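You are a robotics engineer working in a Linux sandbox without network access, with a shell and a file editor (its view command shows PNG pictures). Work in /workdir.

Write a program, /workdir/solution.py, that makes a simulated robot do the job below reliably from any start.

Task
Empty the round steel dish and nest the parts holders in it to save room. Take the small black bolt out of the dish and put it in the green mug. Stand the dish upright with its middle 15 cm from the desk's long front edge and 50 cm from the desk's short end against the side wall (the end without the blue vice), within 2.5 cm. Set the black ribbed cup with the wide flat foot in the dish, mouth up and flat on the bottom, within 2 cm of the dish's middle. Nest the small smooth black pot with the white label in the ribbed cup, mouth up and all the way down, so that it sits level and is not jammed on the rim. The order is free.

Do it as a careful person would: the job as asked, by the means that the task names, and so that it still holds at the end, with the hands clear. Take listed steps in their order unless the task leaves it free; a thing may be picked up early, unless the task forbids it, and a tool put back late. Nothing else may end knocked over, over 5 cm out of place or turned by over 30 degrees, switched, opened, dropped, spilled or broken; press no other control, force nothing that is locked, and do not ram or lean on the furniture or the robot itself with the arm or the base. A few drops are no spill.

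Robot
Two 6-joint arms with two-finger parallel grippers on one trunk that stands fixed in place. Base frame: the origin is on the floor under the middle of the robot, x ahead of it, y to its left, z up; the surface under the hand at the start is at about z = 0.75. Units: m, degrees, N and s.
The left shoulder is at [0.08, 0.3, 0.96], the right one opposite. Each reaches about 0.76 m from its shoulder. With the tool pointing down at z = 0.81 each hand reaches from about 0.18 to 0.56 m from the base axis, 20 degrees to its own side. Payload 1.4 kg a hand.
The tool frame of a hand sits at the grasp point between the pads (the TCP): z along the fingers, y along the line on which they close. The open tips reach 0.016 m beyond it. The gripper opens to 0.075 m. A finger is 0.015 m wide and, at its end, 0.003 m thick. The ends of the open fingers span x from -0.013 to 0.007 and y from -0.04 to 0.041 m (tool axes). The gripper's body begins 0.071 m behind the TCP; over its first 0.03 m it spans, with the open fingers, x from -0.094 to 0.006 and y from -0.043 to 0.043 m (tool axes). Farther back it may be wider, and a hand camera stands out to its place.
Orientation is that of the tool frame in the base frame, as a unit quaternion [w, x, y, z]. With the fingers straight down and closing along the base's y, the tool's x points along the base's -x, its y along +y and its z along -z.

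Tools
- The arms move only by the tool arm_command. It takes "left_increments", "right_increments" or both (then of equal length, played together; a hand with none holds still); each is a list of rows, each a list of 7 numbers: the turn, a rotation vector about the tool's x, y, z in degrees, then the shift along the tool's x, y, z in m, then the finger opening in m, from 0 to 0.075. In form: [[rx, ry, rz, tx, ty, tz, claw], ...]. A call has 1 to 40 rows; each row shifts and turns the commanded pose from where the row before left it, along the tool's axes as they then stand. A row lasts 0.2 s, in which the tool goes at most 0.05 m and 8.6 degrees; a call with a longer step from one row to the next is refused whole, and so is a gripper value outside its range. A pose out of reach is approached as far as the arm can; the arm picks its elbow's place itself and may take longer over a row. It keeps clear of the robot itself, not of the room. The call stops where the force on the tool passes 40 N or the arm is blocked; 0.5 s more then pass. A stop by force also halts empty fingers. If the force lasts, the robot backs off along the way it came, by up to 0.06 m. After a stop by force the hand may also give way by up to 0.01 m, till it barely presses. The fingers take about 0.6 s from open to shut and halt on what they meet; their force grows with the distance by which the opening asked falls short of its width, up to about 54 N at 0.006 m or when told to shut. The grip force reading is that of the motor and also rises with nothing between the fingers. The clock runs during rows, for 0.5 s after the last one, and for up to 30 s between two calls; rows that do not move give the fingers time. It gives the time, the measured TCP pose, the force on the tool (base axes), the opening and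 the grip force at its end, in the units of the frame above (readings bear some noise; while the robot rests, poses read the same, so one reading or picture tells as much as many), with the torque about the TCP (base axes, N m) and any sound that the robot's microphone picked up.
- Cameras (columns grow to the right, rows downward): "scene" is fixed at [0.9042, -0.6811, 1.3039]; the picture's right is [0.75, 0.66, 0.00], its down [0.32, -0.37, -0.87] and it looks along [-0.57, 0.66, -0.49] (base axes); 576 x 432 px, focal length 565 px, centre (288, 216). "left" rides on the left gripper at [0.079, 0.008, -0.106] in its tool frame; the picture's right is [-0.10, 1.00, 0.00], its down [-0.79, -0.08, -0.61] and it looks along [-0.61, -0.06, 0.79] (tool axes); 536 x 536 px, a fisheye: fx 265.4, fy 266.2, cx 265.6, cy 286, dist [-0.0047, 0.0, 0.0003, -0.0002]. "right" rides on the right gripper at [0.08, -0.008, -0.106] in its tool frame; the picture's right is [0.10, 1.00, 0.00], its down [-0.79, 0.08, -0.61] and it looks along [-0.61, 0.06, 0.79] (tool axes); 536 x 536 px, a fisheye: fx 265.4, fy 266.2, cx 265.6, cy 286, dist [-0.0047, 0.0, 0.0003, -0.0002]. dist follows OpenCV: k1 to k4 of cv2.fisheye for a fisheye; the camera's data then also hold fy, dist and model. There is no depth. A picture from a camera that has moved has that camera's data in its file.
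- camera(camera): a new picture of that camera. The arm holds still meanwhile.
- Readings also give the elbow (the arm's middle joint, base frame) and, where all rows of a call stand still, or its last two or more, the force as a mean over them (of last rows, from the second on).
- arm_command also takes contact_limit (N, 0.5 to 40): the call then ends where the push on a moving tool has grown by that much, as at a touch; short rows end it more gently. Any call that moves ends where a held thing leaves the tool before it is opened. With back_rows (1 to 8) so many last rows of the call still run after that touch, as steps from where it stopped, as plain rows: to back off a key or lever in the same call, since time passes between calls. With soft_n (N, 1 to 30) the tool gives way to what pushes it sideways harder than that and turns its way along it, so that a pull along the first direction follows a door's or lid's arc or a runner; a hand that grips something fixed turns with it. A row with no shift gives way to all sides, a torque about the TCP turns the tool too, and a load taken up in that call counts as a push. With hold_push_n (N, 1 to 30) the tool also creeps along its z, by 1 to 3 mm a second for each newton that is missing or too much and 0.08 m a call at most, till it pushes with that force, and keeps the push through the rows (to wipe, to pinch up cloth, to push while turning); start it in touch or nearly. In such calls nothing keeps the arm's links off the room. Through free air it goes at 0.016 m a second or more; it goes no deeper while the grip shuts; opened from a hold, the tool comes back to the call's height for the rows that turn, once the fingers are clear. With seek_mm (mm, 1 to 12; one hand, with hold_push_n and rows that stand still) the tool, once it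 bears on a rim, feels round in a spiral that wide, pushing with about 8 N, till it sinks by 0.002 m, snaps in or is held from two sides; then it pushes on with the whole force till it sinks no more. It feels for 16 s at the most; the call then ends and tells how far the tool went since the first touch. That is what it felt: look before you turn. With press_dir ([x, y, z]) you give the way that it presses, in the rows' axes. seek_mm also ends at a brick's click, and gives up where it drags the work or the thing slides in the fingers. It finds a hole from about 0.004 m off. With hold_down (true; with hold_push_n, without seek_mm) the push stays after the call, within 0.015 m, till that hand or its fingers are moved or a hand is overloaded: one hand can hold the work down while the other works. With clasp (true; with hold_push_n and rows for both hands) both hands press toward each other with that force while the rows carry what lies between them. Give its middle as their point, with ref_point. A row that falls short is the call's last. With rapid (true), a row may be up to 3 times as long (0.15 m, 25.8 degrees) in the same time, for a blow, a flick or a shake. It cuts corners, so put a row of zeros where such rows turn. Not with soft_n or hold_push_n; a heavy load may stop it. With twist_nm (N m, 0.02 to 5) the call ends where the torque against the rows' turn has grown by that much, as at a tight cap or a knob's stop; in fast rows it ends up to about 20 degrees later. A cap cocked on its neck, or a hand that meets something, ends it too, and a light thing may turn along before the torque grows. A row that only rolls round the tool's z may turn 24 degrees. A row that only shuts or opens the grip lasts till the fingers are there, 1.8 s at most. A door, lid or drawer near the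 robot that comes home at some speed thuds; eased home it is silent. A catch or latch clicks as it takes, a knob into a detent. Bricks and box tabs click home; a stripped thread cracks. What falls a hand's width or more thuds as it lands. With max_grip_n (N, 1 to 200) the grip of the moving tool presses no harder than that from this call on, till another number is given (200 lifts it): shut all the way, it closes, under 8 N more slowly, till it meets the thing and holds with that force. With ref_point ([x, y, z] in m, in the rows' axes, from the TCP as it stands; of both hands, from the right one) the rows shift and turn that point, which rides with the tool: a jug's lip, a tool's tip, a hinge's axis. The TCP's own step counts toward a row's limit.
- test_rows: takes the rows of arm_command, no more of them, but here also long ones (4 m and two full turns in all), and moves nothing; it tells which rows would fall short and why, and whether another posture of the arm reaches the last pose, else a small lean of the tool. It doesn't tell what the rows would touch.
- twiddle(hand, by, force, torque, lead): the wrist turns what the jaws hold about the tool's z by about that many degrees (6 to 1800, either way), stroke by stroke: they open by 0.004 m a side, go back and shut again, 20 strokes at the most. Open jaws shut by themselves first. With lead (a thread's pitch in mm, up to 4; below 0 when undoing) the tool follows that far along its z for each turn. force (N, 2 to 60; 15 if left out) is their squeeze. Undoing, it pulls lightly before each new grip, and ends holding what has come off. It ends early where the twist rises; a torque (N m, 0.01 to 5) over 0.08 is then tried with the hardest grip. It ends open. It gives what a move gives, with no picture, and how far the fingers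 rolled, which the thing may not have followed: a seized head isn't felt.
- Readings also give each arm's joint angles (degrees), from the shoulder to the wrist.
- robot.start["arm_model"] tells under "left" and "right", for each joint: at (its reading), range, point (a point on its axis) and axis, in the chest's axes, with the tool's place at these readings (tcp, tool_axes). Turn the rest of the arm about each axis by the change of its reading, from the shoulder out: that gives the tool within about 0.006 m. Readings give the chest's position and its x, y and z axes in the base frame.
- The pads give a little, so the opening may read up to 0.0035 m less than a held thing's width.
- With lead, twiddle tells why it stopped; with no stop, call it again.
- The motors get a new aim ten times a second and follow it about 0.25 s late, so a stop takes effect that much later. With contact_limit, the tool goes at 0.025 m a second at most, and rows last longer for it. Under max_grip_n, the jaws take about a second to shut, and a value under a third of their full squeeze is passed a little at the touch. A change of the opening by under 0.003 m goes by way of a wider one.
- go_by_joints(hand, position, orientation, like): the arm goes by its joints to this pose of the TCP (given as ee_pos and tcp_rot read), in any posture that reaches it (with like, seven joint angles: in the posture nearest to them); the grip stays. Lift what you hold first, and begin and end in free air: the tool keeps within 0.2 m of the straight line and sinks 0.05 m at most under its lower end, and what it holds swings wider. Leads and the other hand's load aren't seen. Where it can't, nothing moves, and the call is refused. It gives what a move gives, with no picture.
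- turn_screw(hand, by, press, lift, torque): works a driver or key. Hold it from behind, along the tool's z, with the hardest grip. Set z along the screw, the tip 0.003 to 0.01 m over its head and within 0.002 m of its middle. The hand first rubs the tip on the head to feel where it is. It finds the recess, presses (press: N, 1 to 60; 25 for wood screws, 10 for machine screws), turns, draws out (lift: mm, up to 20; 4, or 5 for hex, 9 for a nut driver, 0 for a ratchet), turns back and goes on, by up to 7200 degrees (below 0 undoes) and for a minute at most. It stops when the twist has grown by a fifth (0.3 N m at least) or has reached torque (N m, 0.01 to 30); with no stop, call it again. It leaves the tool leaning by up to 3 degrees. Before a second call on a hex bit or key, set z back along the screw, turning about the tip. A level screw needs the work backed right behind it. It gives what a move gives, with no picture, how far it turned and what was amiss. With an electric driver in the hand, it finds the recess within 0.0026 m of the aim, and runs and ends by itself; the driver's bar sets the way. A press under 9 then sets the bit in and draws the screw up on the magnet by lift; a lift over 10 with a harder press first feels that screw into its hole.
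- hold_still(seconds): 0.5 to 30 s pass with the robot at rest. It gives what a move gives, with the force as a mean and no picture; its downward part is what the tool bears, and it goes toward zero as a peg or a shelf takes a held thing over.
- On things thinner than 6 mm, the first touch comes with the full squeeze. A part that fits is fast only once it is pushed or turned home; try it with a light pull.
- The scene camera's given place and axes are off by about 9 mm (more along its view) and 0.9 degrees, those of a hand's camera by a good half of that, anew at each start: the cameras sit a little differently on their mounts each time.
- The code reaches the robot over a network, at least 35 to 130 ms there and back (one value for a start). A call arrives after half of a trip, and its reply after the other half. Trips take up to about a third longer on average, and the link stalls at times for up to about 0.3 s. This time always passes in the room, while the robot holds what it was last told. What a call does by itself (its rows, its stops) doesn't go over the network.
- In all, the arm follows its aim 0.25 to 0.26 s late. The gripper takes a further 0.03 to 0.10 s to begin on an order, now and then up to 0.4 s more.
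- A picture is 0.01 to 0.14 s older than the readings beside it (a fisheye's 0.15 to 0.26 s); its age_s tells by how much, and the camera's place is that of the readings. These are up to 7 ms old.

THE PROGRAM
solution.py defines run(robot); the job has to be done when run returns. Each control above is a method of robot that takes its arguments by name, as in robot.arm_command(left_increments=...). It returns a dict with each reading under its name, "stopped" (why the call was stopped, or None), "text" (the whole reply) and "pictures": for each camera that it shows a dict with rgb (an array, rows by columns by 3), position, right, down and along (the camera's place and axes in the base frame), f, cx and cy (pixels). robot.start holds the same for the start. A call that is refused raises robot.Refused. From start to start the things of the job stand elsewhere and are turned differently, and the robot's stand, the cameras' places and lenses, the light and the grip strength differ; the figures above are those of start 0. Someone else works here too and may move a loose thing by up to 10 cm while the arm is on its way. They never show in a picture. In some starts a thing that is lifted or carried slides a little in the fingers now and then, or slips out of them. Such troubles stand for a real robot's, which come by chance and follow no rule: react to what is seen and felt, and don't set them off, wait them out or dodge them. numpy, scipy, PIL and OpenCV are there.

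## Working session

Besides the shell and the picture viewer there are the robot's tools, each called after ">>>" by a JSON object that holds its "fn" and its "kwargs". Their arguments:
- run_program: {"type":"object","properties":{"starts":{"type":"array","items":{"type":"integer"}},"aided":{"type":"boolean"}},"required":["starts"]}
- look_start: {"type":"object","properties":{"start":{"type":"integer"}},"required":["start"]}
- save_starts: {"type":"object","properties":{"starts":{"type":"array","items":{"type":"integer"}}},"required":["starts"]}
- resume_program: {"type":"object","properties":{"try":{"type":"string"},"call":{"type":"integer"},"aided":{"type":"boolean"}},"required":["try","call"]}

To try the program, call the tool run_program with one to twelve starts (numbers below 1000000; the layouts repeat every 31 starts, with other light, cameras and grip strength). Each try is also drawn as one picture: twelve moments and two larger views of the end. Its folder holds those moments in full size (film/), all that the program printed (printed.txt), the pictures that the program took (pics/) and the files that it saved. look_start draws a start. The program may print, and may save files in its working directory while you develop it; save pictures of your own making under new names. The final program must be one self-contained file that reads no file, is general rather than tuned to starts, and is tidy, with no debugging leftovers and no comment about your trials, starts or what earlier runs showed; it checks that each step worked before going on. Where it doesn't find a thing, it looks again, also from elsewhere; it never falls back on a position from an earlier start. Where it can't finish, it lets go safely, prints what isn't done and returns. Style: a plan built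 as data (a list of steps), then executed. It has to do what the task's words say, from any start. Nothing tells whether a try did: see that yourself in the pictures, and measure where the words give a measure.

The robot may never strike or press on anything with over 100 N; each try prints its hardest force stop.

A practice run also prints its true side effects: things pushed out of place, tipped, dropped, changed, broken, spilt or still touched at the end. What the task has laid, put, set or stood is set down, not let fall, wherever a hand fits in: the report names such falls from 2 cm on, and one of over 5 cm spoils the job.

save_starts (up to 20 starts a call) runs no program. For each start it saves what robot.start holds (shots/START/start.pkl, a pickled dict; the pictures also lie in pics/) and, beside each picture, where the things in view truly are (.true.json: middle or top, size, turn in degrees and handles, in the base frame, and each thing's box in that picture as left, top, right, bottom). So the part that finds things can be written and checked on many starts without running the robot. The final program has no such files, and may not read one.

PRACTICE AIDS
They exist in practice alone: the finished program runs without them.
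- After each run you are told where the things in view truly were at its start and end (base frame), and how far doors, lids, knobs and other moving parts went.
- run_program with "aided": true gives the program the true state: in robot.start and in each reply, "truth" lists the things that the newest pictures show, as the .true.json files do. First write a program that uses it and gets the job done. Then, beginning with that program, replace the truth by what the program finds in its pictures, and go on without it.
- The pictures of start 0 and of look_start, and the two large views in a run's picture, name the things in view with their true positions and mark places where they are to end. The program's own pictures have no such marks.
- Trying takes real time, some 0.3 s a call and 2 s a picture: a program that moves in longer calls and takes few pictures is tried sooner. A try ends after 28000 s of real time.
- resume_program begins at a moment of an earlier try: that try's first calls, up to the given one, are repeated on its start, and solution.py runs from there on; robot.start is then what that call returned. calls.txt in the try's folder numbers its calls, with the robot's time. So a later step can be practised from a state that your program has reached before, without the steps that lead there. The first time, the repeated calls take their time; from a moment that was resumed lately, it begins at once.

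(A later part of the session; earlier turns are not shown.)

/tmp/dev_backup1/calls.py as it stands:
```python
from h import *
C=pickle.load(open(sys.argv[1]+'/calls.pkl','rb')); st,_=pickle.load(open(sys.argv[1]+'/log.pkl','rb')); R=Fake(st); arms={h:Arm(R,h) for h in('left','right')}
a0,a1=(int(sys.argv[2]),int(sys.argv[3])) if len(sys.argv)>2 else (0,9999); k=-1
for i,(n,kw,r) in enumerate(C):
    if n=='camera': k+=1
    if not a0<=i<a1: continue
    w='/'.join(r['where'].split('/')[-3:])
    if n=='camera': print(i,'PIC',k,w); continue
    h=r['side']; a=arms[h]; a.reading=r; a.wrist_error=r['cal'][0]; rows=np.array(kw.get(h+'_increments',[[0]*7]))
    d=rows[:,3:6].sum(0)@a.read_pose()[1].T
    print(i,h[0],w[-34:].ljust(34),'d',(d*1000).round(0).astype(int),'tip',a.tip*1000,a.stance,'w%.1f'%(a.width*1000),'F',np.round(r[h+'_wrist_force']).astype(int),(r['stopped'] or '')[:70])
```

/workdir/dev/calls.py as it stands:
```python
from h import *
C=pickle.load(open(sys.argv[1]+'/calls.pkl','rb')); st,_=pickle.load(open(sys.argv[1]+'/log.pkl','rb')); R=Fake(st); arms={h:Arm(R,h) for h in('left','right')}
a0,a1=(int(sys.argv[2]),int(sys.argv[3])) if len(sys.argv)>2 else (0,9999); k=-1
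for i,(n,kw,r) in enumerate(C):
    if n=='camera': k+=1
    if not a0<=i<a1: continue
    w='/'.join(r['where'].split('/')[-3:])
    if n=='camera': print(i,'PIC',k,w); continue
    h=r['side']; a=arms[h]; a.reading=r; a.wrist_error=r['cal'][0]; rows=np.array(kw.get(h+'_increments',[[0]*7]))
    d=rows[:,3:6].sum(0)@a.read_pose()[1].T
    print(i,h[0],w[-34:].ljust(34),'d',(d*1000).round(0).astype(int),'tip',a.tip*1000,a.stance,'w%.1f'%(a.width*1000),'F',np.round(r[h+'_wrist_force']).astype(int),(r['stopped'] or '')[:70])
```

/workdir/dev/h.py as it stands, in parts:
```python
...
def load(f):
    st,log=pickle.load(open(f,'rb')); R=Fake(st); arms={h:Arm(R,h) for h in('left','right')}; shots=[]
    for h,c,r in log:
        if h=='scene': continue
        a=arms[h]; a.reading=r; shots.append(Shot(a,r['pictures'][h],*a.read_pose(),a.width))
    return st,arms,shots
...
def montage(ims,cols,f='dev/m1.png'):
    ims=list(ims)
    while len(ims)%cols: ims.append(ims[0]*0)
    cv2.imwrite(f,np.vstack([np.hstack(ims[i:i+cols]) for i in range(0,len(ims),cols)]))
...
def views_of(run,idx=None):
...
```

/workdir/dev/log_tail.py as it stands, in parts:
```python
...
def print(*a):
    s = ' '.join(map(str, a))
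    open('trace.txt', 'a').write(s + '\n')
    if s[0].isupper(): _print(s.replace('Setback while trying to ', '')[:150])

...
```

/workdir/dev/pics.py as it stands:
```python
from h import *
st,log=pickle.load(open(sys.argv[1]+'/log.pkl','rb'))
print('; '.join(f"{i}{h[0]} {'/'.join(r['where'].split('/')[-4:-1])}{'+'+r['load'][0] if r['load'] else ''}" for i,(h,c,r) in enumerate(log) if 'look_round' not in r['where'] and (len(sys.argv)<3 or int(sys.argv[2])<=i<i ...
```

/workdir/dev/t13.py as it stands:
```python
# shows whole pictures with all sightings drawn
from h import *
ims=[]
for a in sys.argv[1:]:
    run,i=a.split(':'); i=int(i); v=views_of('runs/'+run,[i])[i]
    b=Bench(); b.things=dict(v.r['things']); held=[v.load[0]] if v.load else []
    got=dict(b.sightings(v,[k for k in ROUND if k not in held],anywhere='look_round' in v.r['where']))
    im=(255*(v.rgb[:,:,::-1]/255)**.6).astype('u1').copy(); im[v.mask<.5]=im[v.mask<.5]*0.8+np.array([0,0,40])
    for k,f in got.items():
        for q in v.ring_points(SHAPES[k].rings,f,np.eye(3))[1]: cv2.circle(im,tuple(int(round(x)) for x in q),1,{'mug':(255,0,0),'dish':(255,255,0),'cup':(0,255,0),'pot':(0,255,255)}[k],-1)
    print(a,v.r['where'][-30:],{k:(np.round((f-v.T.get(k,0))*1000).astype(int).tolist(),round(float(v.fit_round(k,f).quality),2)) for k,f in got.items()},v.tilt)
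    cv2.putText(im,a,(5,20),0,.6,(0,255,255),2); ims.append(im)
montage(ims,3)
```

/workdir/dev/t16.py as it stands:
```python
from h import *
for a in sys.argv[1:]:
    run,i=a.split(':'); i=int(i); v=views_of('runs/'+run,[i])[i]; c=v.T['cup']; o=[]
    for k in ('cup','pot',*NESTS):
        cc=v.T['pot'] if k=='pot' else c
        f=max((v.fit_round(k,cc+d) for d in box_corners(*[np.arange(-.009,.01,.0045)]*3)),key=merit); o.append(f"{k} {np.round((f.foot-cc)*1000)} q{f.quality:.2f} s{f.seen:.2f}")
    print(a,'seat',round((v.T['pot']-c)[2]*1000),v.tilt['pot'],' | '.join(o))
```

View /workdir/runs/019_start41/film.png

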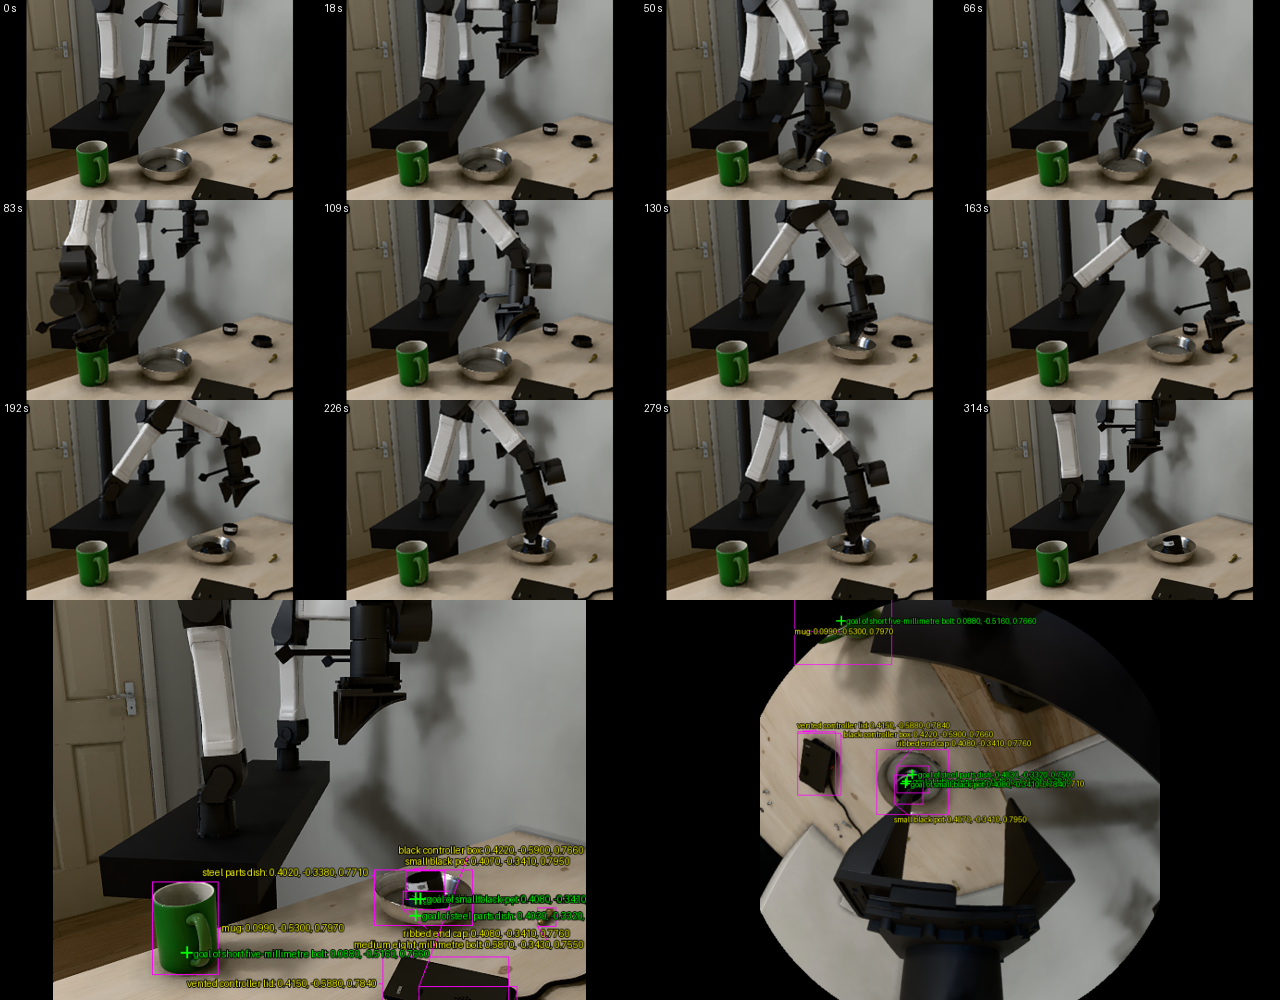

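```bash
cd /workdir && python3 dev/calls.py runs/019_start41 | awk '/PIC 27 /,/PIC 28 /' | cut -c1-150;  python3 dev/calls.py runs/019_start41 | awk '/PIC 31 /,/PIC 37 /' | cut -c1-190; python3 dev/t13.py 019_start41:27 019_start41:28 019_start41:29 019_start41:34 019_start41:35 019_start41:37; python3 dev/t16.py 019_start41:28 019_start41:29 019_start41:37
```

```text
192 PIC 27 approach/sight/look
193 r set_down/feel_into_cup/creep       d [-2 -1 -6] tip [ 399.7 -338.4  844.5] [-10.   15.8   0.3] w55.2 F [-4  0  0] 
194 r set_down/feel_into_cup/creep       d [-2 -1 -6] tip [ 399.5 -339.4  842.7] [-10.2  15.8   0.3] w55.2 F [-1  0  2] 
195 r set_down/feel_into_cup/creep       d [-1  0 -6] tip [ 397.1 -340.2  836.3] [-10.2  14.8  -0.3] w55.2 F [1 0 2] 
196 r set_down/feel_into_cup/creep       d [ 1  1 -6] tip [ 398.9 -339.1  830.9] [-10.2  15.2   0.1] w55.2 F [2 0 2] 
197 r set_down/feel_into_cup/creep       d [-1  0 -6] tip [ 397.8 -339.7  824.9] [-10.3  15.    0.1] w55.2 F [1 0 3] 
198 r set_down/feel_into_cup/creep       d [ 0  1 -6] tip [ 397.9 -338.7  819.1] [-10.2  14.9  -0.1] w55.2 F [-1  0  0] 
199 r set_down/feel_into_cup/creep       d [ 0  0 -4] tip [ 397.9 -338.7  815.7] [-10.2  14.9  -0.1] w55.2 F [ 0 -1  1] 
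200 r set_down/feel_into_cup/creep       d [ 0  0 -4] tip [ 397.5 -338.6  811.1] [-10.2  14.9  -0.1] w55.2 F [-1 -1  2] 
201 r set_down/feel_into_cup/creep       d [ 1  0 -4] tip [ 399.4 -339.5  808.7] [-9.9 15.4 -0.1] w55.2 F [-1 -1  4] 
202 r set_down/feel_into_cup/creep       d [-1  0 -4] tip [ 399.3 -340.5  808. ] [-10.   15.4  -0.2] w55.2 F [-4  1  5] 
203 r set_down/feel_into_cup/creep       d [-1  1 -4] tip [ 399.6 -339.5  807.9] [-9.9 15.5 -0.3] w55.2 F [ 0 -1  9] 
204 r set_down/feel_into_cup/creep       d [-2  0 -4] tip [ 399.7 -339.4  807.7] [-10.1  15.5  -0.2] w55.2 F [-2  1  9] 
205 r set_down/feel_into_cup/creep       d [ 3 -1 10] tip [ 400.1 -339.4  808.3] [-10.4  16.1  -0.4] w55.2 F [ 4 -1  5] 
206 r set_down/feel_into_cup/creep       d [-2  0 -4] tip [ 399.9 -340.6  808. ] [-10.3  16.   -0.3] w55.2 F [-4  1  7] 
207 r set_down/feel_into_cup/creep       d [-2  1 -4] tip [ 399.9 -340.4  807.6] [-10.4  15.9  -0.3] w55.2 F [-7  2  9] 
208 r set_down/feel_into_cup/creep       d [-2  1 -4] tip [ 400.2 -340.   807.1] [-10.1  15.5  -0.4] w55.2 F [-6  2 12] 
209 r set_down/feel_into_cup/creep       d [-2  1 -4] tip [ 400.4 -339.6  806.9] [-10.1  15.5  -0.4] w55.2 F [-2  0 12] 
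210 r set_down/feel_into_cup/creep       d [ 4 -2 12] tip [ 401.  -339.3  807.4] [-10.5  16.5  -1. ] w55.2 F [ 0 -1  8] 
211 r set_down/feel_into_cup/creep       d [-6  0 -4] tip [ 400.2 -340.6  807.5] [-10.4  16.5  -0.9] w55.2 F [2 2 8] 
212 r set_down/feel_into_cup/creep       d [-5  2 -4] tip [ 400.  -340.8  807.2] [-10.3  16.5  -0.4] w55.2 F [-2  2  9] 
213 r set_down/feel_into_cup/creep       d [-5  2 -4] tip [ 400.  -340.8  806.7] [-10.3  16.5  -0.3] w55.2 F [-2  2 11] 
214 r set_down/feel_into_cup/creep       d [ 8 -3  9] tip [ 400.5 -339.3  807.1] [-10.8  18.3  -0.6] w55.2 F [ 3 -1  8] 
215 r set_down/feel_into_cup/creep       d [-2  0 -6] tip [ 400.8 -340.2  806.6] [-10.3  16.3  -0.7] w55.2 F [-6  2 11] 
216 r set_down/feel_into_cup/creep       d [-3  1 -6] tip [ 400.8 -341.   805.9] [-10.4  16.3  -0.5] w55.2 F [-6  2 13] 
217 r set_down/feel_into_cup/creep       d [-3  2 -6] tip [ 400.7 -341.   805.5] [-10.2  15.5  -0.4] w55.2 F [-6  1 17] 
218 r set_down/feel_into_cup/creep       d [-3  2 -6] tip [ 398.7 -338.7  799.8] [-9.8 15.  -0. ] w55.2 F [ 0  0 18] 
219 r set_down/feel_into_cup/creep       d [-1  0 -6] tip [ 398.6 -339.7  799.1] [-10.1  15.3   0.2] w55.2 F [-3  2 23] 
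220 r set_down/feel_into_cup/creep       d [-1  1 -6] tip [ 399.1 -338.7  798.5] [-9.9 15.3  0.1] w55.2 F [-4  0 26] 
221 r set_down/feel_into_cup/creep       d [-1  0 -6] tip [ 398.3 -338.4  795.3] [-9.9 14.9  0.1] w55.2 F [-4  1 30] 
222 r set_down/feel_into_cup/creep       d [ 0 -1 -6] tip [ 398.7 -338.5  794.3] [-10.   15.    0.1] w55.2 F [-6  0 32] 
223 r set_down/feel_into_cup/creep       d [ 1  0 16] tip [ 400.  -339.1  799. ] [-10.   15.6   0.2] w55.2 F [-4  1 24] 
224 r set_down/release/grip              d [0 0 0] tip [ 377.5 -333.3  765.4] [-9.9 10.4  0.7] w75.0 F [ 3 -1  3] 
225 r set_down/release/creep             d [-2  0 10] tip [ 369.  -330.   767.8] [-10.8  14.1   1.2] w75.0 F [ 7  0 -3] 
226 r set_down/release/creep             d [ 8 -3 10] tip [ 375.1 -330.6  775.9] [-10.4  15.2   0.6] w75.0 F [ 4 -1 -3] 
227 r set_down/release/creep             d [ 2 -2 10] tip [ 379.8 -332.6  786.3] [-10.1  16.2   0.2] w75.0 F [-3  0 -2] 
228 r set_down/release/creep             d [-2 -1 10] tip [ 377.2 -334.   795.6] [-10.   15.5   0.2] w75.0 F [ 0  0 -3] 
229 r set_down/release/creep             d [ 0  1 20] tip [ 378.3 -333.4  817.3] [-9.9 15.9  0.2] w75.0 F [ 0  0 -2] 
230 r set_down/release/creep             d [-1  0  9] tip [ 377.3 -332.8  825.6] [-9.9 15.9  0.2] w75.0 F [-1  0 -4] 
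231 PIC 28 set_down/confirm/look
239 PIC 31 confirm/sight/look
240 r recover/let_go/creep               d [ 0  0 10] tip [ 390.5 -325.7  883.7] [-10.3  -9.9   0.5] w75.0 F [-5  0 -2] 
241 r recover/let_go/creep               d [ 0 -1 10] tip [ 391.  -326.9  893.5] [-10.4  -9.9   0.5] w75.0 F [-1  0 -2] 
242 r recover/let_go/creep               d [ 0  0 10] tip [ 391.3 -326.7  903.4] [-10.4  -9.9   0.3] w75.0 F [ 0 -1 -2] 
243 r park/travel/creep                  d [ 0  0 14] tip [ 390.8 -327.2  918. ] [-10.4  -9.8   0.3] w75.0 F [ 0  1 -3] 
244 r travel/park/travel                 d [-153   33   77] tip [ 262.2 -268.6 1013.5] [9.  0.6 0. ] w75.0 F [ 5 -2  4] 
245 l recover/look_round/travel          d [ 73 -60 -26] tip [339.8 169.2 987.2] [-20.3  -0.1   0. ] w75.1 F [-2  2 -2] 
246 l look_round/travel/settle           d [ 0  1 -7] tip [341.3 169.  979.8] [-20.2   0.1   0.1] w75.1 F [2 0 1] 
247 PIC 32 attempt/recover/look_round
248 l recover/look_round/travel          d [-65  98  13] tip [316.3 268.6 989.1] [21.8 -0.5  0.8] w75.1 F [-1 -8 -1] 
249 l look_round/travel/settle           d [ 3 12  1] tip [313.8 268.6 990.5] [22.5 -1.   0.1] w75.1 F [  2 -16   1] 
250 l look_round/travel/settle           d [ 6 12  0] tip [313.7 270.5 990.3] [23.  -1.   0.4] w75.1 F [ -6 -22  -3] 
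251 l look_round/travel/settle           d [ 6 10  0] tip [308.4 268.6 992.3] [22.6 -2.   0.7] w75.1 F [-2 -2  0] stopped in row 1 (left hand): the arm was blocked (forearm on somethin
252 l travel/park/travel                 d [-63 -34  16] tip [ 266.9  220.7 1008. ] [-8.7  0.8  0.1] w75.1 F [-2  2 -1] 
253 l park/travel/settle                 d [-7 -1  2] tip [ 259.3  220.4 1009.9] [-9.9 -0.1  0.2] w75.1 F [3 0 2] 
254 r take/approach/travel               d [131 -95 -89] tip [ 399.5 -336.   907.1] [-9.5 15.8 -0. ] w75.0 F [3 0 1] 
255 r approach/travel/settle             d [ -2  -2 -20] tip [ 397.5 -339.4  885.8] [-10.1  14.7  -0.1] w75.0 F [-6  2  0] 
256 PIC 33 approach/sight/look
257 r take/approach/creep                d [  5  -3 -10] tip [ 404.1 -342.2  877.8] [-10.4  15.2  -0.1] w75.0 F [-1  1  2] 
258 r take/approach/creep                d [ -1   0 -10] tip [ 401.  -342.9  867.1] [-10.5  15.   -0. ] w75.0 F [0 0 2] 
259 r take/approach/creep                d [  2   1 -10] tip [ 403.7 -342.2  856.9] [-10.2  15.   -0.1] w75.0 F [-1  0  2] 
260 r take/approach/creep                d [ -1   0 -10] tip [ 402.5 -342.   848. ] [-10.2  14.9  -0.1] w75.0 F [0 0 2] 
261 r take/approach/creep                d [  0   0 -10] tip [ 403.1 -341.8  837.2] [-10.   15.1   0. ] w75.0 F [4 0 2] 
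262 PIC 34 approach/sight/look
263 r play/take/creep                    d [  3   1 -10] tip [ 405.8 -342.2  827.8] [-10.   15.5   0.1] w75.0 F [2 0 1] 
264 r play/take/creep                    d [  0   2 -10] tip [ 405.2 -341.2  817. ] [-10.   14.8  -0.1] w75.0 F [ 1 -2  1] 
265 r play/take/creep                    d [  1   1 -10] tip [ 406.  -341.2  807. ] [-9.9 14.8 -0.1] w75.0 F [ 1 -2  2] 
266 r play/take/creep                    d [ 0  1 -3] tip [ 405.7 -339.9  804.2] [-10.2  15.    0. ] w75.0 F [ 1 -1  4] 
267 r play/take/grip                     d [0 0 0] tip [ 405.7 -339.4  804.2] [-10.5  15.1  -0. ] w54.8 F [0 0 2] 
268 r play/take/creep                    d [ 0  0 10] tip [ 401.4 -338.1  804.8] [-10.1  14.    0.1] w54.8 F [-5  1 -2] 
269 r play/take/creep                    d [ 4 -1 10] tip [ 404.7 -339.4  814.1] [-10.3  14.7   0.1] w54.8 F [-3  1 -2] 
270 r play/take/creep                    d [1 0 9] tip [ 404.6 -338.8  823. ] [-10.1  14.9   0.1] w54.8 F [ 0  0 -3] 
271 PIC 35 play/take/look
272 r approach/travel/creep              d [ 0  0 20] tip [ 405.2 -338.4  843. ] [-10.1  15.3   0.2] w54.8 F [ 1 -1 -3] 
273 r set_down/approach/travel           d [-5 -1  0] tip [ 405.4 -339.9  847.9] [-10.1  16.    0.1] w54.8 F [4 0 0] 
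274 r approach/travel/settle             d [-5  1 -4] tip [ 399.6 -339.8  843.7] [-10.1  15.   -0.4] w54.8 F [ 3 -1  0] 
275 PIC 36 approach/sight/look
276 r set_down/feel_into_cup/creep       d [ 1  0 -6] tip [ 400.  -340.5  841.6] [-10.1  15.3  -0.2] w54.8 F [2 0 3] 
277 r set_down/feel_into_cup/creep       d [ 1  1 -6] tip [ 400.3 -339.1  837.4] [-9.9 15.4  0. ] w54.8 F [0 0 2] 
278 r set_down/feel_into_cup/creep       d [ 0  0 -6] tip [ 398.8 -339.   828.5] [-10.   14.3  -0. ] w54.8 F [-3  1  1] 
279 r set_down/feel_into_cup/creep       d [ 2  0 -6] tip [ 403.8 -338.9  825.3] [-10.2  15.5  -0. ] w54.8 F [0 0 2] 
280 r set_down/feel_into_cup/creep       d [-3  0 -6] tip [ 400.  -338.5  818.7] [-10.2  15.3   0.1] w54.8 F [-5  0  1] 
281 r set_down/feel_into_cup/creep       d [ 1 -1 -4] tip [ 401.1 -339.6  813.5] [-10.2  15.    0. ] w54.8 F [-4  1  2] 
282 r set_down/feel_into_cup/creep       d [ 0  0 -4] tip [ 401.2 -340.   811.1] [-10.1  15.2  -0.1] w54.8 F [3 0 2] 
283 r set_down/feel_into_cup/creep       d [ 0  1 -4] tip [ 401.2 -339.8  807.2] [-10.1  15.2  -0.1] w54.8 F [ 3 -1  0] 
284 r set_down/feel_into_cup/creep       d [ 0  1 -4] tip [ 400.9 -339.   803.7] [-10.   14.8   0. ] w54.8 F [-5  0  1] 
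285 r set_down/feel_into_cup/creep       d [ 0  0 -4] tip [ 401.1 -338.8  803.4] [-10.   14.9  -0.1] w54.8 F [0 0 6] 
286 r set_down/feel_into_cup/creep       d [ 0  0 -4] tip [ 401.4 -338.9  803.2] [-10.   15.1  -0.1] w54.8 F [ 0 -1  8] 
287 r set_down/feel_into_cup/creep       d [-1  0 -4] tip [ 401.7 -340.2  802.6] [-10.3  15.2   0.1] w54.8 F [ 2  0 12] 
288 r set_down/feel_into_cup/creep       d [-1  1 -4] tip [ 401.8 -339.3  802.3] [-10.   15.9  -0.2] w54.8 F [ 1 -2 13] 
289 r set_down/feel_into_cup/creep       d [ 1  0 12] tip [ 402.  -339.2  803.3] [-10.3  16.   -0. ] w54.8 F [ 1 -1  5] 
290 r set_down/feel_into_cup/creep       d [-1  0 -6] tip [ 402.  -339.3  802.6] [-10.3  16.   -0.1] w54.8 F [-4  1  9] 
291 r set_down/feel_into_cup/creep       d [-1  0 -6] tip [ 402.1 -339.4  802.1] [-10.3  15.9  -0. ] w54.8 F [-6  0 13] 
292 r set_down/feel_into_cup/creep       d [-1  0 -6] tip [ 402.4 -340.1  801.5] [-10.3  15.   -0.1] w54.8 F [-7  0 14] 
293 r set_down/feel_into_cup/creep       d [-2  1 -6] tip [ 402.9 -340.   801. ] [-10.2  15.3  -0. ] w54.8 F [-1  1 19] 
294 r set_down/feel_into_cup/creep       d [ 3 -1 19] tip [ 402.7 -339.3  802.6] [-11.   16.4  -0.1] w54.8 F [ 2 -1  9] 
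295 r set_down/release/grip              d [0 0 0] tip [ 396.9 -338.5  793.5] [-11.1  15.2  -0.2] w75.0 F [ 1 -1  2] 
296 r set_down/release/creep             d [ 0  0 10] tip [ 394.8 -338.3  796. ] [-11.1  15.8  -0.2] w75.0 F [ 7 -1 -3] 
297 r set_down/release/creep             d [ 2  0 10] tip [ 395.4 -337.8  804.8] [-10.9  16.5  -0.1] w75.0 F [ 1 -2 -2] 
298 r set_down/release/creep             d [ 2 -1 10] tip [ 396.5 -338.3  813.9] [-11.2  16.3  -0.3] w75.0 F [ 0 -1 -2] 
299 r set_down/release/creep             d [ 0  0 10] tip [ 396.8 -338.5  824.3] [-11.2  16.3  -0.3] w75.0 F [ 2 -1 -4] 
300 r set_down/release/creep             d [ 0  0 20] tip [ 398.  -339.   845.7] [-11.4  16.6  -0. ] w75.0 F [-1  0 -2] 
301 r set_down/release/creep             d [-1  1  9] tip [ 395.6 -338.4  852.7] [-11.1  16.3  -0.2] w75.0 F [-1  0 -3] 
302 PIC 37 set_down/confirm/look
019_start41:27 y/set_down/approach/sight/look {'dish': ([2, -1, 1], 0.64), 'cup': ([0, -1, 2], 0.73)} {'bolt': 3, 'mug': 0, 'dish': 0, 'cup': 0, 'pot': 1, 'box': 0}
019_start41:28 ing/play/set_down/confirm/look {'dish': ([2, 0, 2], 0.69)} {'bolt': 3, 'mug': 0, 'dish': 0, 'cup': 0, 'pot': 15, 'box': 0}
019_start41:29 ay/set_down/confirm/sight/look {'dish': ([-2, 2, -3], 0.77), 'pot': ([-7, 3, 6], 0.58)} {'bolt': 3, 'mug': 0, 'dish': 0, 'cup': 0, 'pot': 15, 'box': 0}
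019_start41:34 /play/take/approach/sight/look {'dish': ([3, 0, 2], 0.62), 'cup': ([0, 1, 6], 0.39), 'pot': ([1, 1, 9], 0.47)} {'bolt': 3, 'mug': 0, 'dish': 0, 'cup': 0, 'pot': 15, 'box': 0}
019_start41:35 t/attempt/bring/play/take/look {'dish': ([2, 0, 2], 0.71), 'cup': ([0, 0, 2], 0.69)} {'bolt': 3, 'mug': 0, 'dish': 0, 'cup': 0, 'pot': 15, 'box': 0}
019_start41:37 ing/play/set_down/confirm/look {'dish': ([2, -1, 2], 0.58), 'cup': ([1, 0, 4], 0.36), 'pot': ([2, 0, 8], 0.44)} {'bolt': 3, 'mug': 0, 'dish': 0, 'cup': 0, 'pot': 17, 'box': 0}
019_start41:28 seat 7 15 cup [-1.  0.  3.] q0.47 s1.00 | pot [-0. -1. 11.] q0.40 s1.00 | nest [-2.  1.  3.] q0.47 s1.00 | ledge nest [-2.  1.  7.] q0.43 s1.00
019_start41:29 seat 7 15 cup [10.  0. -3.] q0.51 s1.00 | pot [-7.  3.  8.] q0.59 s1.00 | nest [-3.  2.  4.] q0.50 s1.00 | ledge nest [-3.  2. -1.] q0.50 s1.00
019_start41:37 seat 6 17 cup [ 7. -1. 17.] q0.39 s1.00 | pot [-5.  0. 13.] q0.45 s1.00 | nest [-3.  0. 12.] q0.43 s1.00 | ledge nest [ 1. -0.  4.] q0.51 s1.00
```

View /workdir/dev/m1.png

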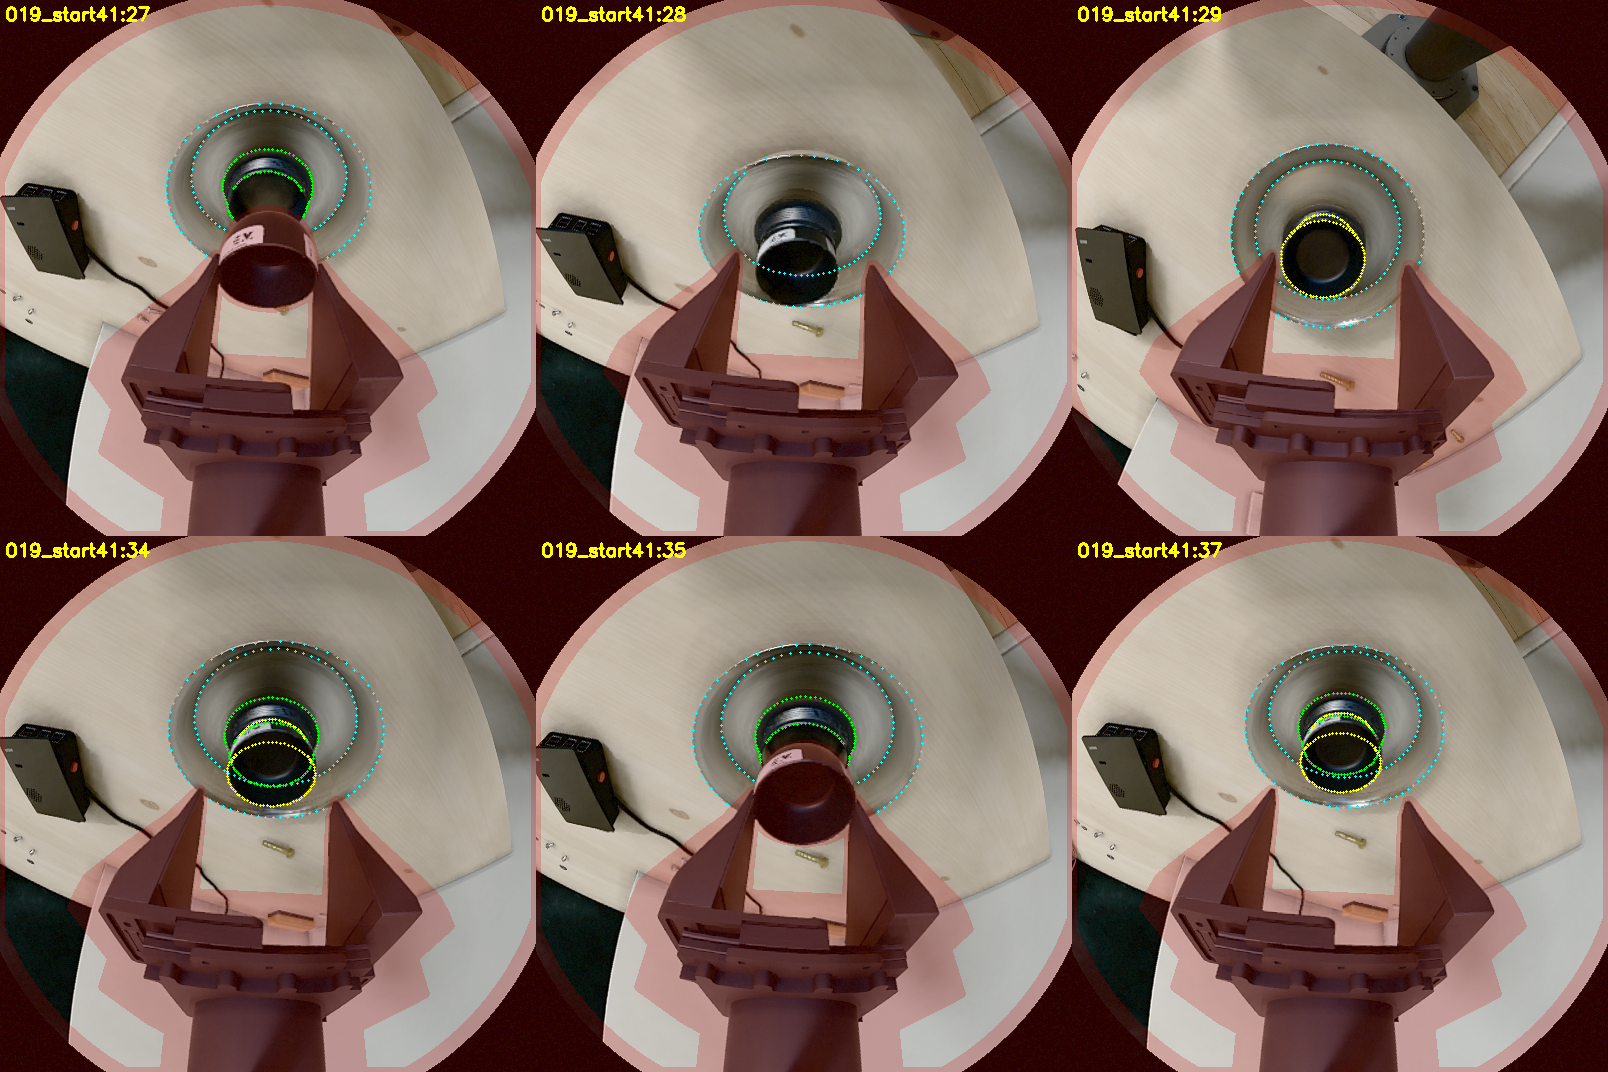

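```bash
cd /workdir && cat > /tmp/b.py <<'EOF'
import sys; sys.path.insert(0,'/workdir/dev')
from h import *
from collections import defaultdict
V=views_of('runs/019_start41',[1,2,32]); montage([(255*(v.rgb[:,:,::-1]/255)**.6).astype('u1')[::-1,::-1].copy() for v in V.values()],3)
C=pickle.load(open('runs/019_start41/calls.pkl','rb')); st,_=pickle.load(open('runs/019_start41/log.pkl','rb'))
print('start',st['left_ee_pos'],st['left_elbow'])
for i in (2,4,248,250,251): print(i,C[i][2].get('left_ee_pos'),C[i][2].get('left_elbow'),C[i][2].get('left_wrist_force'),C[i][2].get('stopped'))
out=defaultdict(list)
for run in glob.glob('runs/01[789]_*'):
    C=pickle.load(open(run+'/calls.pkl','rb'))
    for i,(n,kw,r) in enumerate(C):
        if n=='camera': continue
        h=r['side']; w=r['where']; F=r[h+'_wrist_force']
        if w.endswith('approach/creep'): out['free descent '+(r['load'][0] if r['load'] else '')].append(F[2])
        if w.endswith('release/grip'): out['before release '+C[i-1][2]['load'][0]].append(C[i-1][2][h+'_wrist_force'][2]) if C[i-1][2]['load'] else 0; out['peak '+C[i-1][2]['load'][0]].append(C[i-2][2][h+'_wrist_force'][2]) if C[i-1][2]['load'] else 0
        if w.endswith('feel_into_cup/creep') and C[i-3][0]=='camera': out['free pot'].append(F[2])
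        if w.endswith('set_down/touch_down/creep') and C[i-2][0]=='camera': out['free cup'].append(F[2])
        if ('look_round' in w or 'park' in w) and max(abs(np.array(F)))>12: print(run,i,w[-30:],F)
for k,v in sorted(out.items()): print(k,len(v),np.percentile(v,[0,5,50,95,100]).round(1))
EOF
python3 /tmp/b.py; cat /tmp/fit_held.py
```

```text
start [0.2986, 0.2442, 0.8841] [0.1131, 0.29, 1.224]
2 [0.2936, 0.1372, 1.0212] [0.1252, 0.2543, 1.2181] [1.6, -1.3, -0.1] None
4 None None None None
248 [0.3221, 0.2707, 1.005] [0.1221, 0.2946, 1.2231] [-1.0, -8.1, -0.7] None
250 [0.3195, 0.2728, 1.0062] [0.1218, 0.3002, 1.2229] [-5.8, -22.5, -3.2] None
251 [0.3145, 0.2709, 1.0081] [0.1218, 0.3002, 1.2229] [-2.1, -2.5, 0.0] stopped in row 1 (left hand): the arm was blocked (forearm on something outside); the commanded pose is now the measured one
runs/019_start41 249 cover/look_round/travel/settle [1.8, -15.7, 1.3]
runs/019_start41 250 cover/look_round/travel/settle [-5.8, -22.5, -3.2]
before release cup 30 [0.7 1.5 2.9 5.9 6. ]
before release dish 27 [-2.  -1.4  0.4  1.8  2.2]
before release pot 29 [ 1.   1.1  2.9  7.8 24.4]
free cup 28 [-0.2  0.2  1.2  1.9  2.2]
free descent  673 [-1.7 -0.3  1.5  2.9  3.7]
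free descent bolt 83 [-2.  -0.9  1.1  2.2  3.5]
free pot 30 [-1.5 -0.5  1.1  2.6  3.6]
peak cup 30 [ 2.6  4.4  6.7 10.3 13.6]
peak dish 27 [1.9 2.3 4.9 7.2 8.5]
peak pot 29 [ 2.7  3.1  5.9 17.7 31.6]
    def fit_held(self, name, foot, axes):
        """The best fit of a thing that may have slid and swung between the fingers, and the thing's axes."""
        across = self.tool[:, 1]
        fits = []
        for ahead, rise, swing in box_corners((-0.006, 0, 0.006), (-0.012, -0.006, 0, 0.006), np.radians(np.arange(-15, 16, 3))):
            swung = turn(swing * across) @ axes
            guess = foot + ahead * np.cross(across, UP) + rise * UP + (axes - swung) @ UP * SHAPES[name].height / 2
            fits.append((self.fit_round(name, guess, swung), swung))
        return max(fits, key=lambda pair: pair[0].quality * (pair[0].seen > 0.4))
```

View /workdir/dev/m1.png

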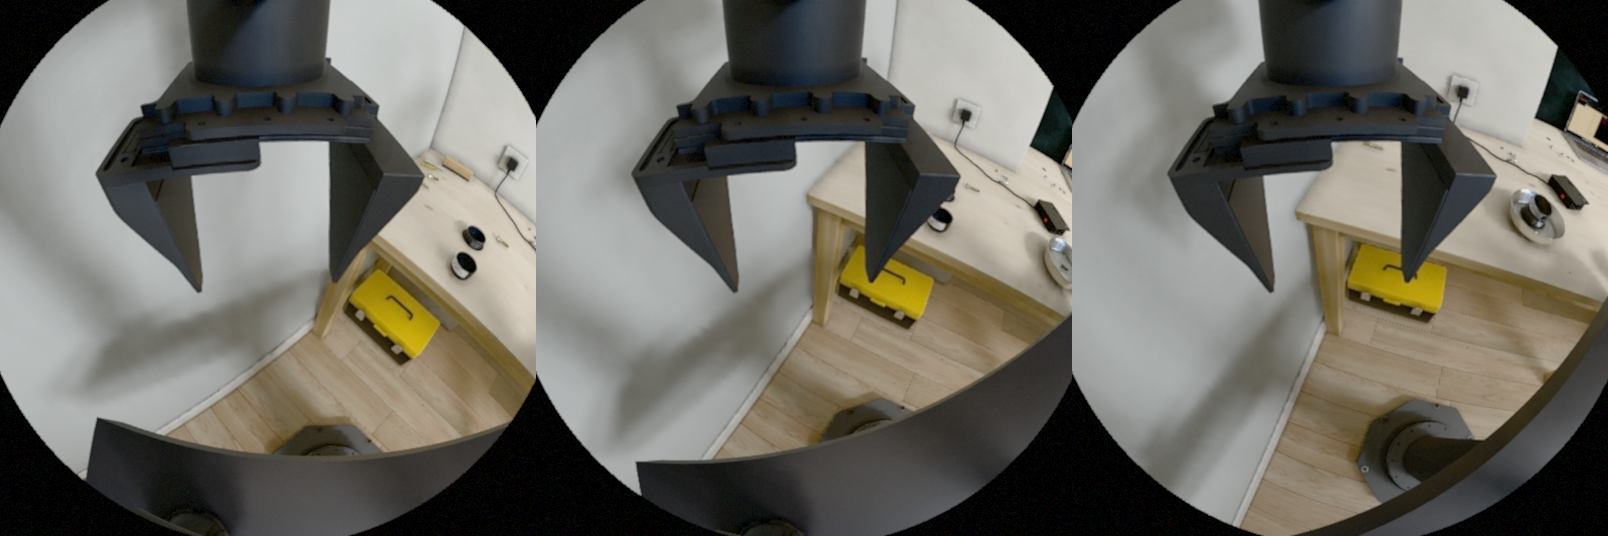

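```bash
cd /workdir && for r in runs/01[78]_*; do echo -n "${r#runs/} "; grep -h -E "^rim|^pot " $r/printed.txt | tr -d '\n' | sed 's/  */ /g; s/\.//g'; echo; done; for r in runs/019_*; do echo -n "${r#runs/} "; grep -h -E "^rim|^pot " $r/trace.txt | tr -d '\n' | sed 's/  */ /g; s/\.//g'; echo; done; grep -c "gauge \[\]" runs/019_*/trace.txt runs/01[78]*/printed.txt | grep -v ":0"; python3 dev/calls.py runs/019_start24 | awk '/PIC 20 /,/PIC 21 /' | cut -c1-150 | head -14; python3 dev/t13.py 019_start24:20 019_start24:21 019_start24:25 019_start24:26
```

```text
017_start12 pot left 01 [ 0 20 0] [-30 20 0]rim [ 2 -1 2]
017_start13 pot left 01 [ 0 20 0] [-20 20 0]rim [ 1 -1 -0]
017_start14 pot left 01 [ 0 20 0] [-20 20 0]rim [ 4 -2 5]
017_start3 pot left 02 [10 25 0] [-20 25 0]rim [ 3 -1 5]
017_start4 pot right 04 [30 30 0] [10 30 0]rim [ 7 -0 12]
017_start5 pot left 04 [-10 30 0] [-30 30 0]rim [ 4 -2 16]rim [ 2 -2 0]
018_start15 pot left 11 [-10 40 0] [-30 40 0]rim [ 8 -2 17]rim [ 5 -3 6]pot left 24 [-10 40 0] [-10 40 0]rim [ 3 -2 -4]
018_start16 pot left 01 [ 0 20 0] [-20 20 0]rim [ 2 -2 17]rim [ 0 -0 2]
018_start17 pot left 00 [20 15 0] [-20 15 0]rim [ 0 -1 2]
018_start18 pot left 05 [10 30 0] [-20 30 0]rim [ 5 -2 5]
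018_start19 pot left 02 [10 20 0] [-20 20 0]rim [ 2 -2 2]
018_start21 pot left 07 [10 25 0] [ 0 25 0]rim [ 2 -2 1]
018_start22 pot left 01 [ 0 20 0] [-30 20 0]pot left 01 [ 0 20 0] [-30 20 0]rim [ 1 -1 4]
018_start23 pot left 02 [ 0 25 0] [-30 25 0]rim [ 3 -1 6]
019_start24 pot left 07 [10 35 0] [-20 35 0]rim [ 6 -3 4]
019_start25 pot left 01 [10 20 0] [-20 20 0]rim [ 2 -0 16]rim [ 3 -2 6]
019_start26 pot left 00 [-10 15 0] [-30 15 0]rim [ 0 -0 4]
019_start27 pot left 03 [ 0 25 0] [-20 25 0]rim [ 2 -1 5]
019_start28 pot left 07 [-70 25 0] [-70 25 0]rim [ 0 -1 -1]
019_start29 pot left 00 [ 0 15 0] [-20 15 0]rim [ 0 -0 4]
019_start30 pot left 02 [-10 25 0] [-30 25 0]rim [ 4 -1 6]
019_start31 pot left 01 [-10 20 0] [-20 20 0]rim [ 3 -2 -1]
019_start32 pot left 02 [ 0 20 0] [-20 20 0]rim [ 4 -1 17]rim [ 2 -0 6]
019_start33 pot left 02 [-10 25 0] [-30 25 0]rim [ 3 -1 2]
019_start37 pot left 00 [-10 15 0] [-30 15 0]pot left 07 [60 20 0] [30 20 0]rim [ 1 -1 14]rim [ 2 -1 14]rim [ 1 -2 13]rim [ 3 -1 13]rim [ 2 -0 12]rim [ 2 -2 13]pot left 05 [60 20 0] [60 20 0]pot left 01 [-10 15 0] [-30 15 0]rim [-0 -1 2]
019_start41 pot right 00 [20 15 0] [-10 15 0]rim [ 2 -0 14]rim [ 3 -0 13]rim [ 3 -0 13]pot right 00 [-10 15 0] [-10 15 0]rim [1 0 9]
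runs/019_start41/trace.txt:2
runs/018_start15/printed.txt:3
155 PIC 20 approach/sight/look
156 l set_down/touch_down/creep          d [  0  -1 -10] tip [579.1  92.2 819.2] [-10.2  30.5  -0. ] w58.5 F [-6  4  1] 
157 l set_down/touch_down/creep          d [ -2   1 -10] tip [576.5  93.7 809.3] [-10.2  29.9   0. ] w58.5 F [-1  0  1] 
158 l set_down/touch_down/creep          d [  0  -1 -10] tip [575.8  93.7 799.1] [-10.1  29.8   0.1] w58.5 F [1 0 1] 
159 l set_down/touch_down/creep          d [  1   0 -10] tip [576.2  92.4 787.5] [-9.8 29.6  0. ] w58.5 F [0 1 2] 
160 l set_down/touch_down/creep          d [ 0  1 -3] tip [576.7  93.  784.8] [-9.7 29.8 -0.1] w58.5 F [-4  1  2] 
161 l set_down/touch_down/creep          d [ 0  0 -5] tip [578.1  92.5 782. ] [-10.   30.2  -0.2] w58.5 F [ 4 -2  1] 
162 l set_down/touch_down/creep          d [-2  1 -5] tip [575.   93.9 774.6] [-9.9 29.7  0.3] w58.5 F [-6  2  0] 
163 l set_down/touch_down/creep          d [ 2 -1 -5] tip [577.4  92.4 772.7] [-10.3  30.2   0.1] w57.5 F [0 0 2] 
164 l set_down/touch_down/creep          d [-1  1 -5] tip [578.9  92.4 772.4] [-10.2  30.5   0.1] w57.5 F [-8  3  2] 
165 l set_down/touch_down/creep          d [-2  1 -5] tip [579.4  92.9 772. ] [-9.8 30.5 -0. ] w57.5 F [-9  4  4] 
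166 l set_down/touch_down/creep          d [ 3 -1  9] tip [579.5  92.7 772.9] [-9.9 30.5  0. ] w57.5 F [-6  3  2] 
167 l set_down/release/grip              d [0 0 0] tip [579.5  92.7 772.9] [-9.8 30.5 -0. ] w75.1 F [-4  2  2] 
168 l set_down/release/creep             d [ 0  0 10] tip [575.2  94.5 772.1] [-10.   29.4   0.2] w75.1 F [-2  2 -1] 
019_start24:20 y/set_down/approach/sight/look {'dish': ([1, -1, -1], 0.74)} {'bolt': 3, 'mug': 0, 'dish': 0, 'cup': 1, 'pot': 0, 'box': 0}
019_start24:21 ing/play/set_down/confirm/look {'dish': ([3, -1, 1], 0.72), 'cup': ([2, -1, 0], 0.75)} {'bolt': 3, 'mug': 0, 'dish': 0, 'cup': 0, 'pot': 0, 'box': 0}
019_start24:25 y/set_down/approach/sight/look {'dish': ([2, -2, 0], 0.75), 'cup': ([2, -2, -1], 0.69)} {'bolt': 3, 'mug': 0, 'dish': 0, 'cup': 0, 'pot': 1, 'box': 0}
019_start24:26 ing/play/set_down/confirm/look {'dish': ([3, -2, 2], 0.71), 'cup': ([3, -1, 4], 0.46), 'pot': ([3, -1, 2], 0.66)} {'bolt': 3, 'mug': 0, 'dish': 0, 'cup': 0, 'pot': 2, 'box': 0}
```

```bash
cd /workdir && python3 dev/pics.py runs/019_start37 20 99; python3 dev/calls.py runs/019_start37 | awk '/PIC 27 /,/recover/' | cut -c1-150 | sed 's/set_down.feel_into_cup.creep *//' | head -40; python3 dev/t13.py 019_start37:27
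```

```text
20l set_down/approach/sight+cup; 21l play/set_down/confirm; 22l take/approach/sight; 23l take/approach/sight; 24l take/approach/sight; 25l take/approach/sight; 26l bring/play/take+pot; 27l set_down/approach/sight+pot; 28l play/set_down/confirm; 36l take/approach/sight; 37l take/approach/sight; 38l bring/play/take+pot; 39l set_down/approach/sight+pot; 40l play/set_down/confirm; 41l attempt/attempt/inspect; 42r attempt/attempt/inspect
206 PIC 27 approach/sight/look
207 l d [ 1 -5 -6] tip [474.9  52.7 846.3] [29.8 20.5 -1. ] w53.9 F [3 0 1] 
208 l d [-2  0 -6] tip [473.3  51.5 843.7] [29.7 20.2 -0.7] w53.9 F [-8  6 -1] 
209 l d [-1  1 -6] tip [473.2  51.7 837.6] [29.7 19.9 -0.1] w53.9 F [ 4 -3  0] 
210 l d [-1  1 -6] tip [472.5  52.  831.5] [29.7 19.9  0. ] w53.9 F [-3  2  0] 
211 l d [ 0  0 -6] tip [472.5  52.4 827.5] [30.2 19.8 -0. ] w53.9 F [-6  4  2] 
212 l d [ 0  0 -6] tip [471.3  52.6 818.2] [29.9 19.9 -0.1] w53.9 F [ 2 -2  1] 
213 l d [ 1  0 -4] tip [472.8  51.8 817.1] [29.9 20.2 -0.4] w53.9 F [-4  3  1] 
214 l d [ 0  1 -4] tip [471.9  52.6 812.9] [30.  20.1  0.2] w53.9 F [-1  0 -1] 
215 l d [ 0  0 -4] tip [472.3  51.9 809.3] [29.7 20.   0.2] w53.9 F [-6  4  0] 
216 l d [ 0  1 -4] tip [474.3  52.4 806.4] [29.9 20.1 -0.3] w53.9 F [ 5 -4  4] 
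217 l d [-2  0 -4] tip [473.5  51.4 806. ] [29.8 20.2 -0.3] w53.9 F [ 5 -3  5] 
218 l d [-1  1 -4] tip [473.6  51.4 805.6] [29.8 20.2 -0.4] w53.9 F [ 5 -3  5] 
219 l d [-1  1 -4] tip [474.3  52.9 804.8] [29.9 20.3 -0.5] w53.9 F [-5  3  5] 
220 l d [-2 -1 -4] tip [473.3  51.5 804.5] [29.6 20.3 -0.7] w53.9 F [-3  4  8] 
221 l d [ 3 -1 11] tip [473.7  51.8 805. ] [29.3 20.8 -1.3] w53.9 F [ 2 -2  4] 
222 l d [-1  1 -4] tip [473.8  51.7 804.9] [29.4 20.5 -0.8] w53.9 F [-4  3  3] 
223 l d [-1  1 -4] tip [474.3  52.  804.8] [29.8 20.3 -0.4] w53.9 F [-5  3  5] 
224 l d [-2  0 -4] tip [473.8  51.6 805. ] [30.  20.3 -0.4] w53.9 F [ 2 -2  6] 
225 l d [ 2 -1  9] tip [474.   51.6 804.9] [29.3 20.6 -0.9] w53.9 F [ 5 -4  5] 
226 l d [-4 -1 -4] tip [473.4  51.1 804.7] [29.9 20.5 -1.1] w53.9 F [1 0 6] 
227 l d [-3  0 -4] tip [473.   51.1 804.3] [29.9 20.3 -0.7] w53.9 F [-5  5  6] 
228 l d [-3  0 -4] tip [472.9  50.9 804.3] [30.  20.3 -0.5] w53.9 F [-6  6  5] 
229 l d [5 1 8] tip [473.1  50.7 804.4] [29.8 20.6 -1.5] w53.9 F [ 3 -1  6] 
230 l d [ 2  3 -4] tip [474.6  52.5 804.2] [29.8 20.3 -0.9] w53.9 F [-9  5  6] 
231 l d [ 1  1 -4] tip [475.3  52.7 804.5] [29.6 20.  -0.5] w53.9 F [-9  5  7] 
232 l d [ 0  1 -4] tip [475.3  52.5 804.5] [29.6 20.  -0.5] w53.9 F [-5  2  8] 
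233 l d [ 0 -2  9] tip [475.2  51.6 804.6] [28.8 20.2 -1.1] w53.9 F [ 4 -3  6] 
234 l d [-4  3 -4] tip [474.9  51.8 804.3] [29.6 20.3 -1.4] w53.9 F [ 5 -4  8] 
235 l d [-4  3 -4] tip [474.7  52.4 803.7] [29.7 20.4 -1.1] w53.9 F [0 1 6] 
236 l d [-4  2 -4] tip [474.5  52.3 803.5] [30.  20.2 -1.2] w53.9 F [-2  1  8] 
237 l d [-3  3 -4] tip [473.6  51.7 803.9] [30.  20.3 -1.2] w53.9 F [ 3 -2 10] 
238 l d [ 7 -6 13] tip [474.2  52.1 803.4] [29.6 20.8 -3. ] w53.9 F [ 3 -2  6] 
239 l d [-1  0 -6] tip [474.1  51.7 803.7] [29.7 20.2 -1.5] w53.9 F [-6  5  6] 
240 l d [-2  1 -6] tip [474.5  50.9 804. ] [29.7 19.9 -0.8] w53.9 F [-3  3  9] 
241 l d [-2  1 -6] tip [474.4  50.9 803.7] [29.8 20.  -0.6] w53.9 F [-4  3 11] 
242 l d [ 3 -2 15] tip [474.6  51.9 804. ] [29.4 20.1 -1.6] w53.9 F [ 6 -3  7] 
243 l d [-1 -2 -4] tip [474.1  50.7 804.3] [29.7 19.8 -0.7] w53.9 F [-5  4  7] 
244 l d [ 0 -1 -4] tip [474.3  50.2 804.3] [29.7 20.  -0. ] w53.9 F [-8  7  8] 
245 l d [ 0  0 -4] tip [474.4  50.1 804.2] [29.7 20.  -0.1] w53.9 F [-3  4 10] 
019_start37:27 y/set_down/approach/sight/look {'dish': ([2, 5, -3], 0.65), 'cup': ([0, 4, -2], 0.73)} {'bolt': 120, 'mug': 0, 'dish': 0, 'cup': 0, 'pot': 0, 'box': 0}
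```

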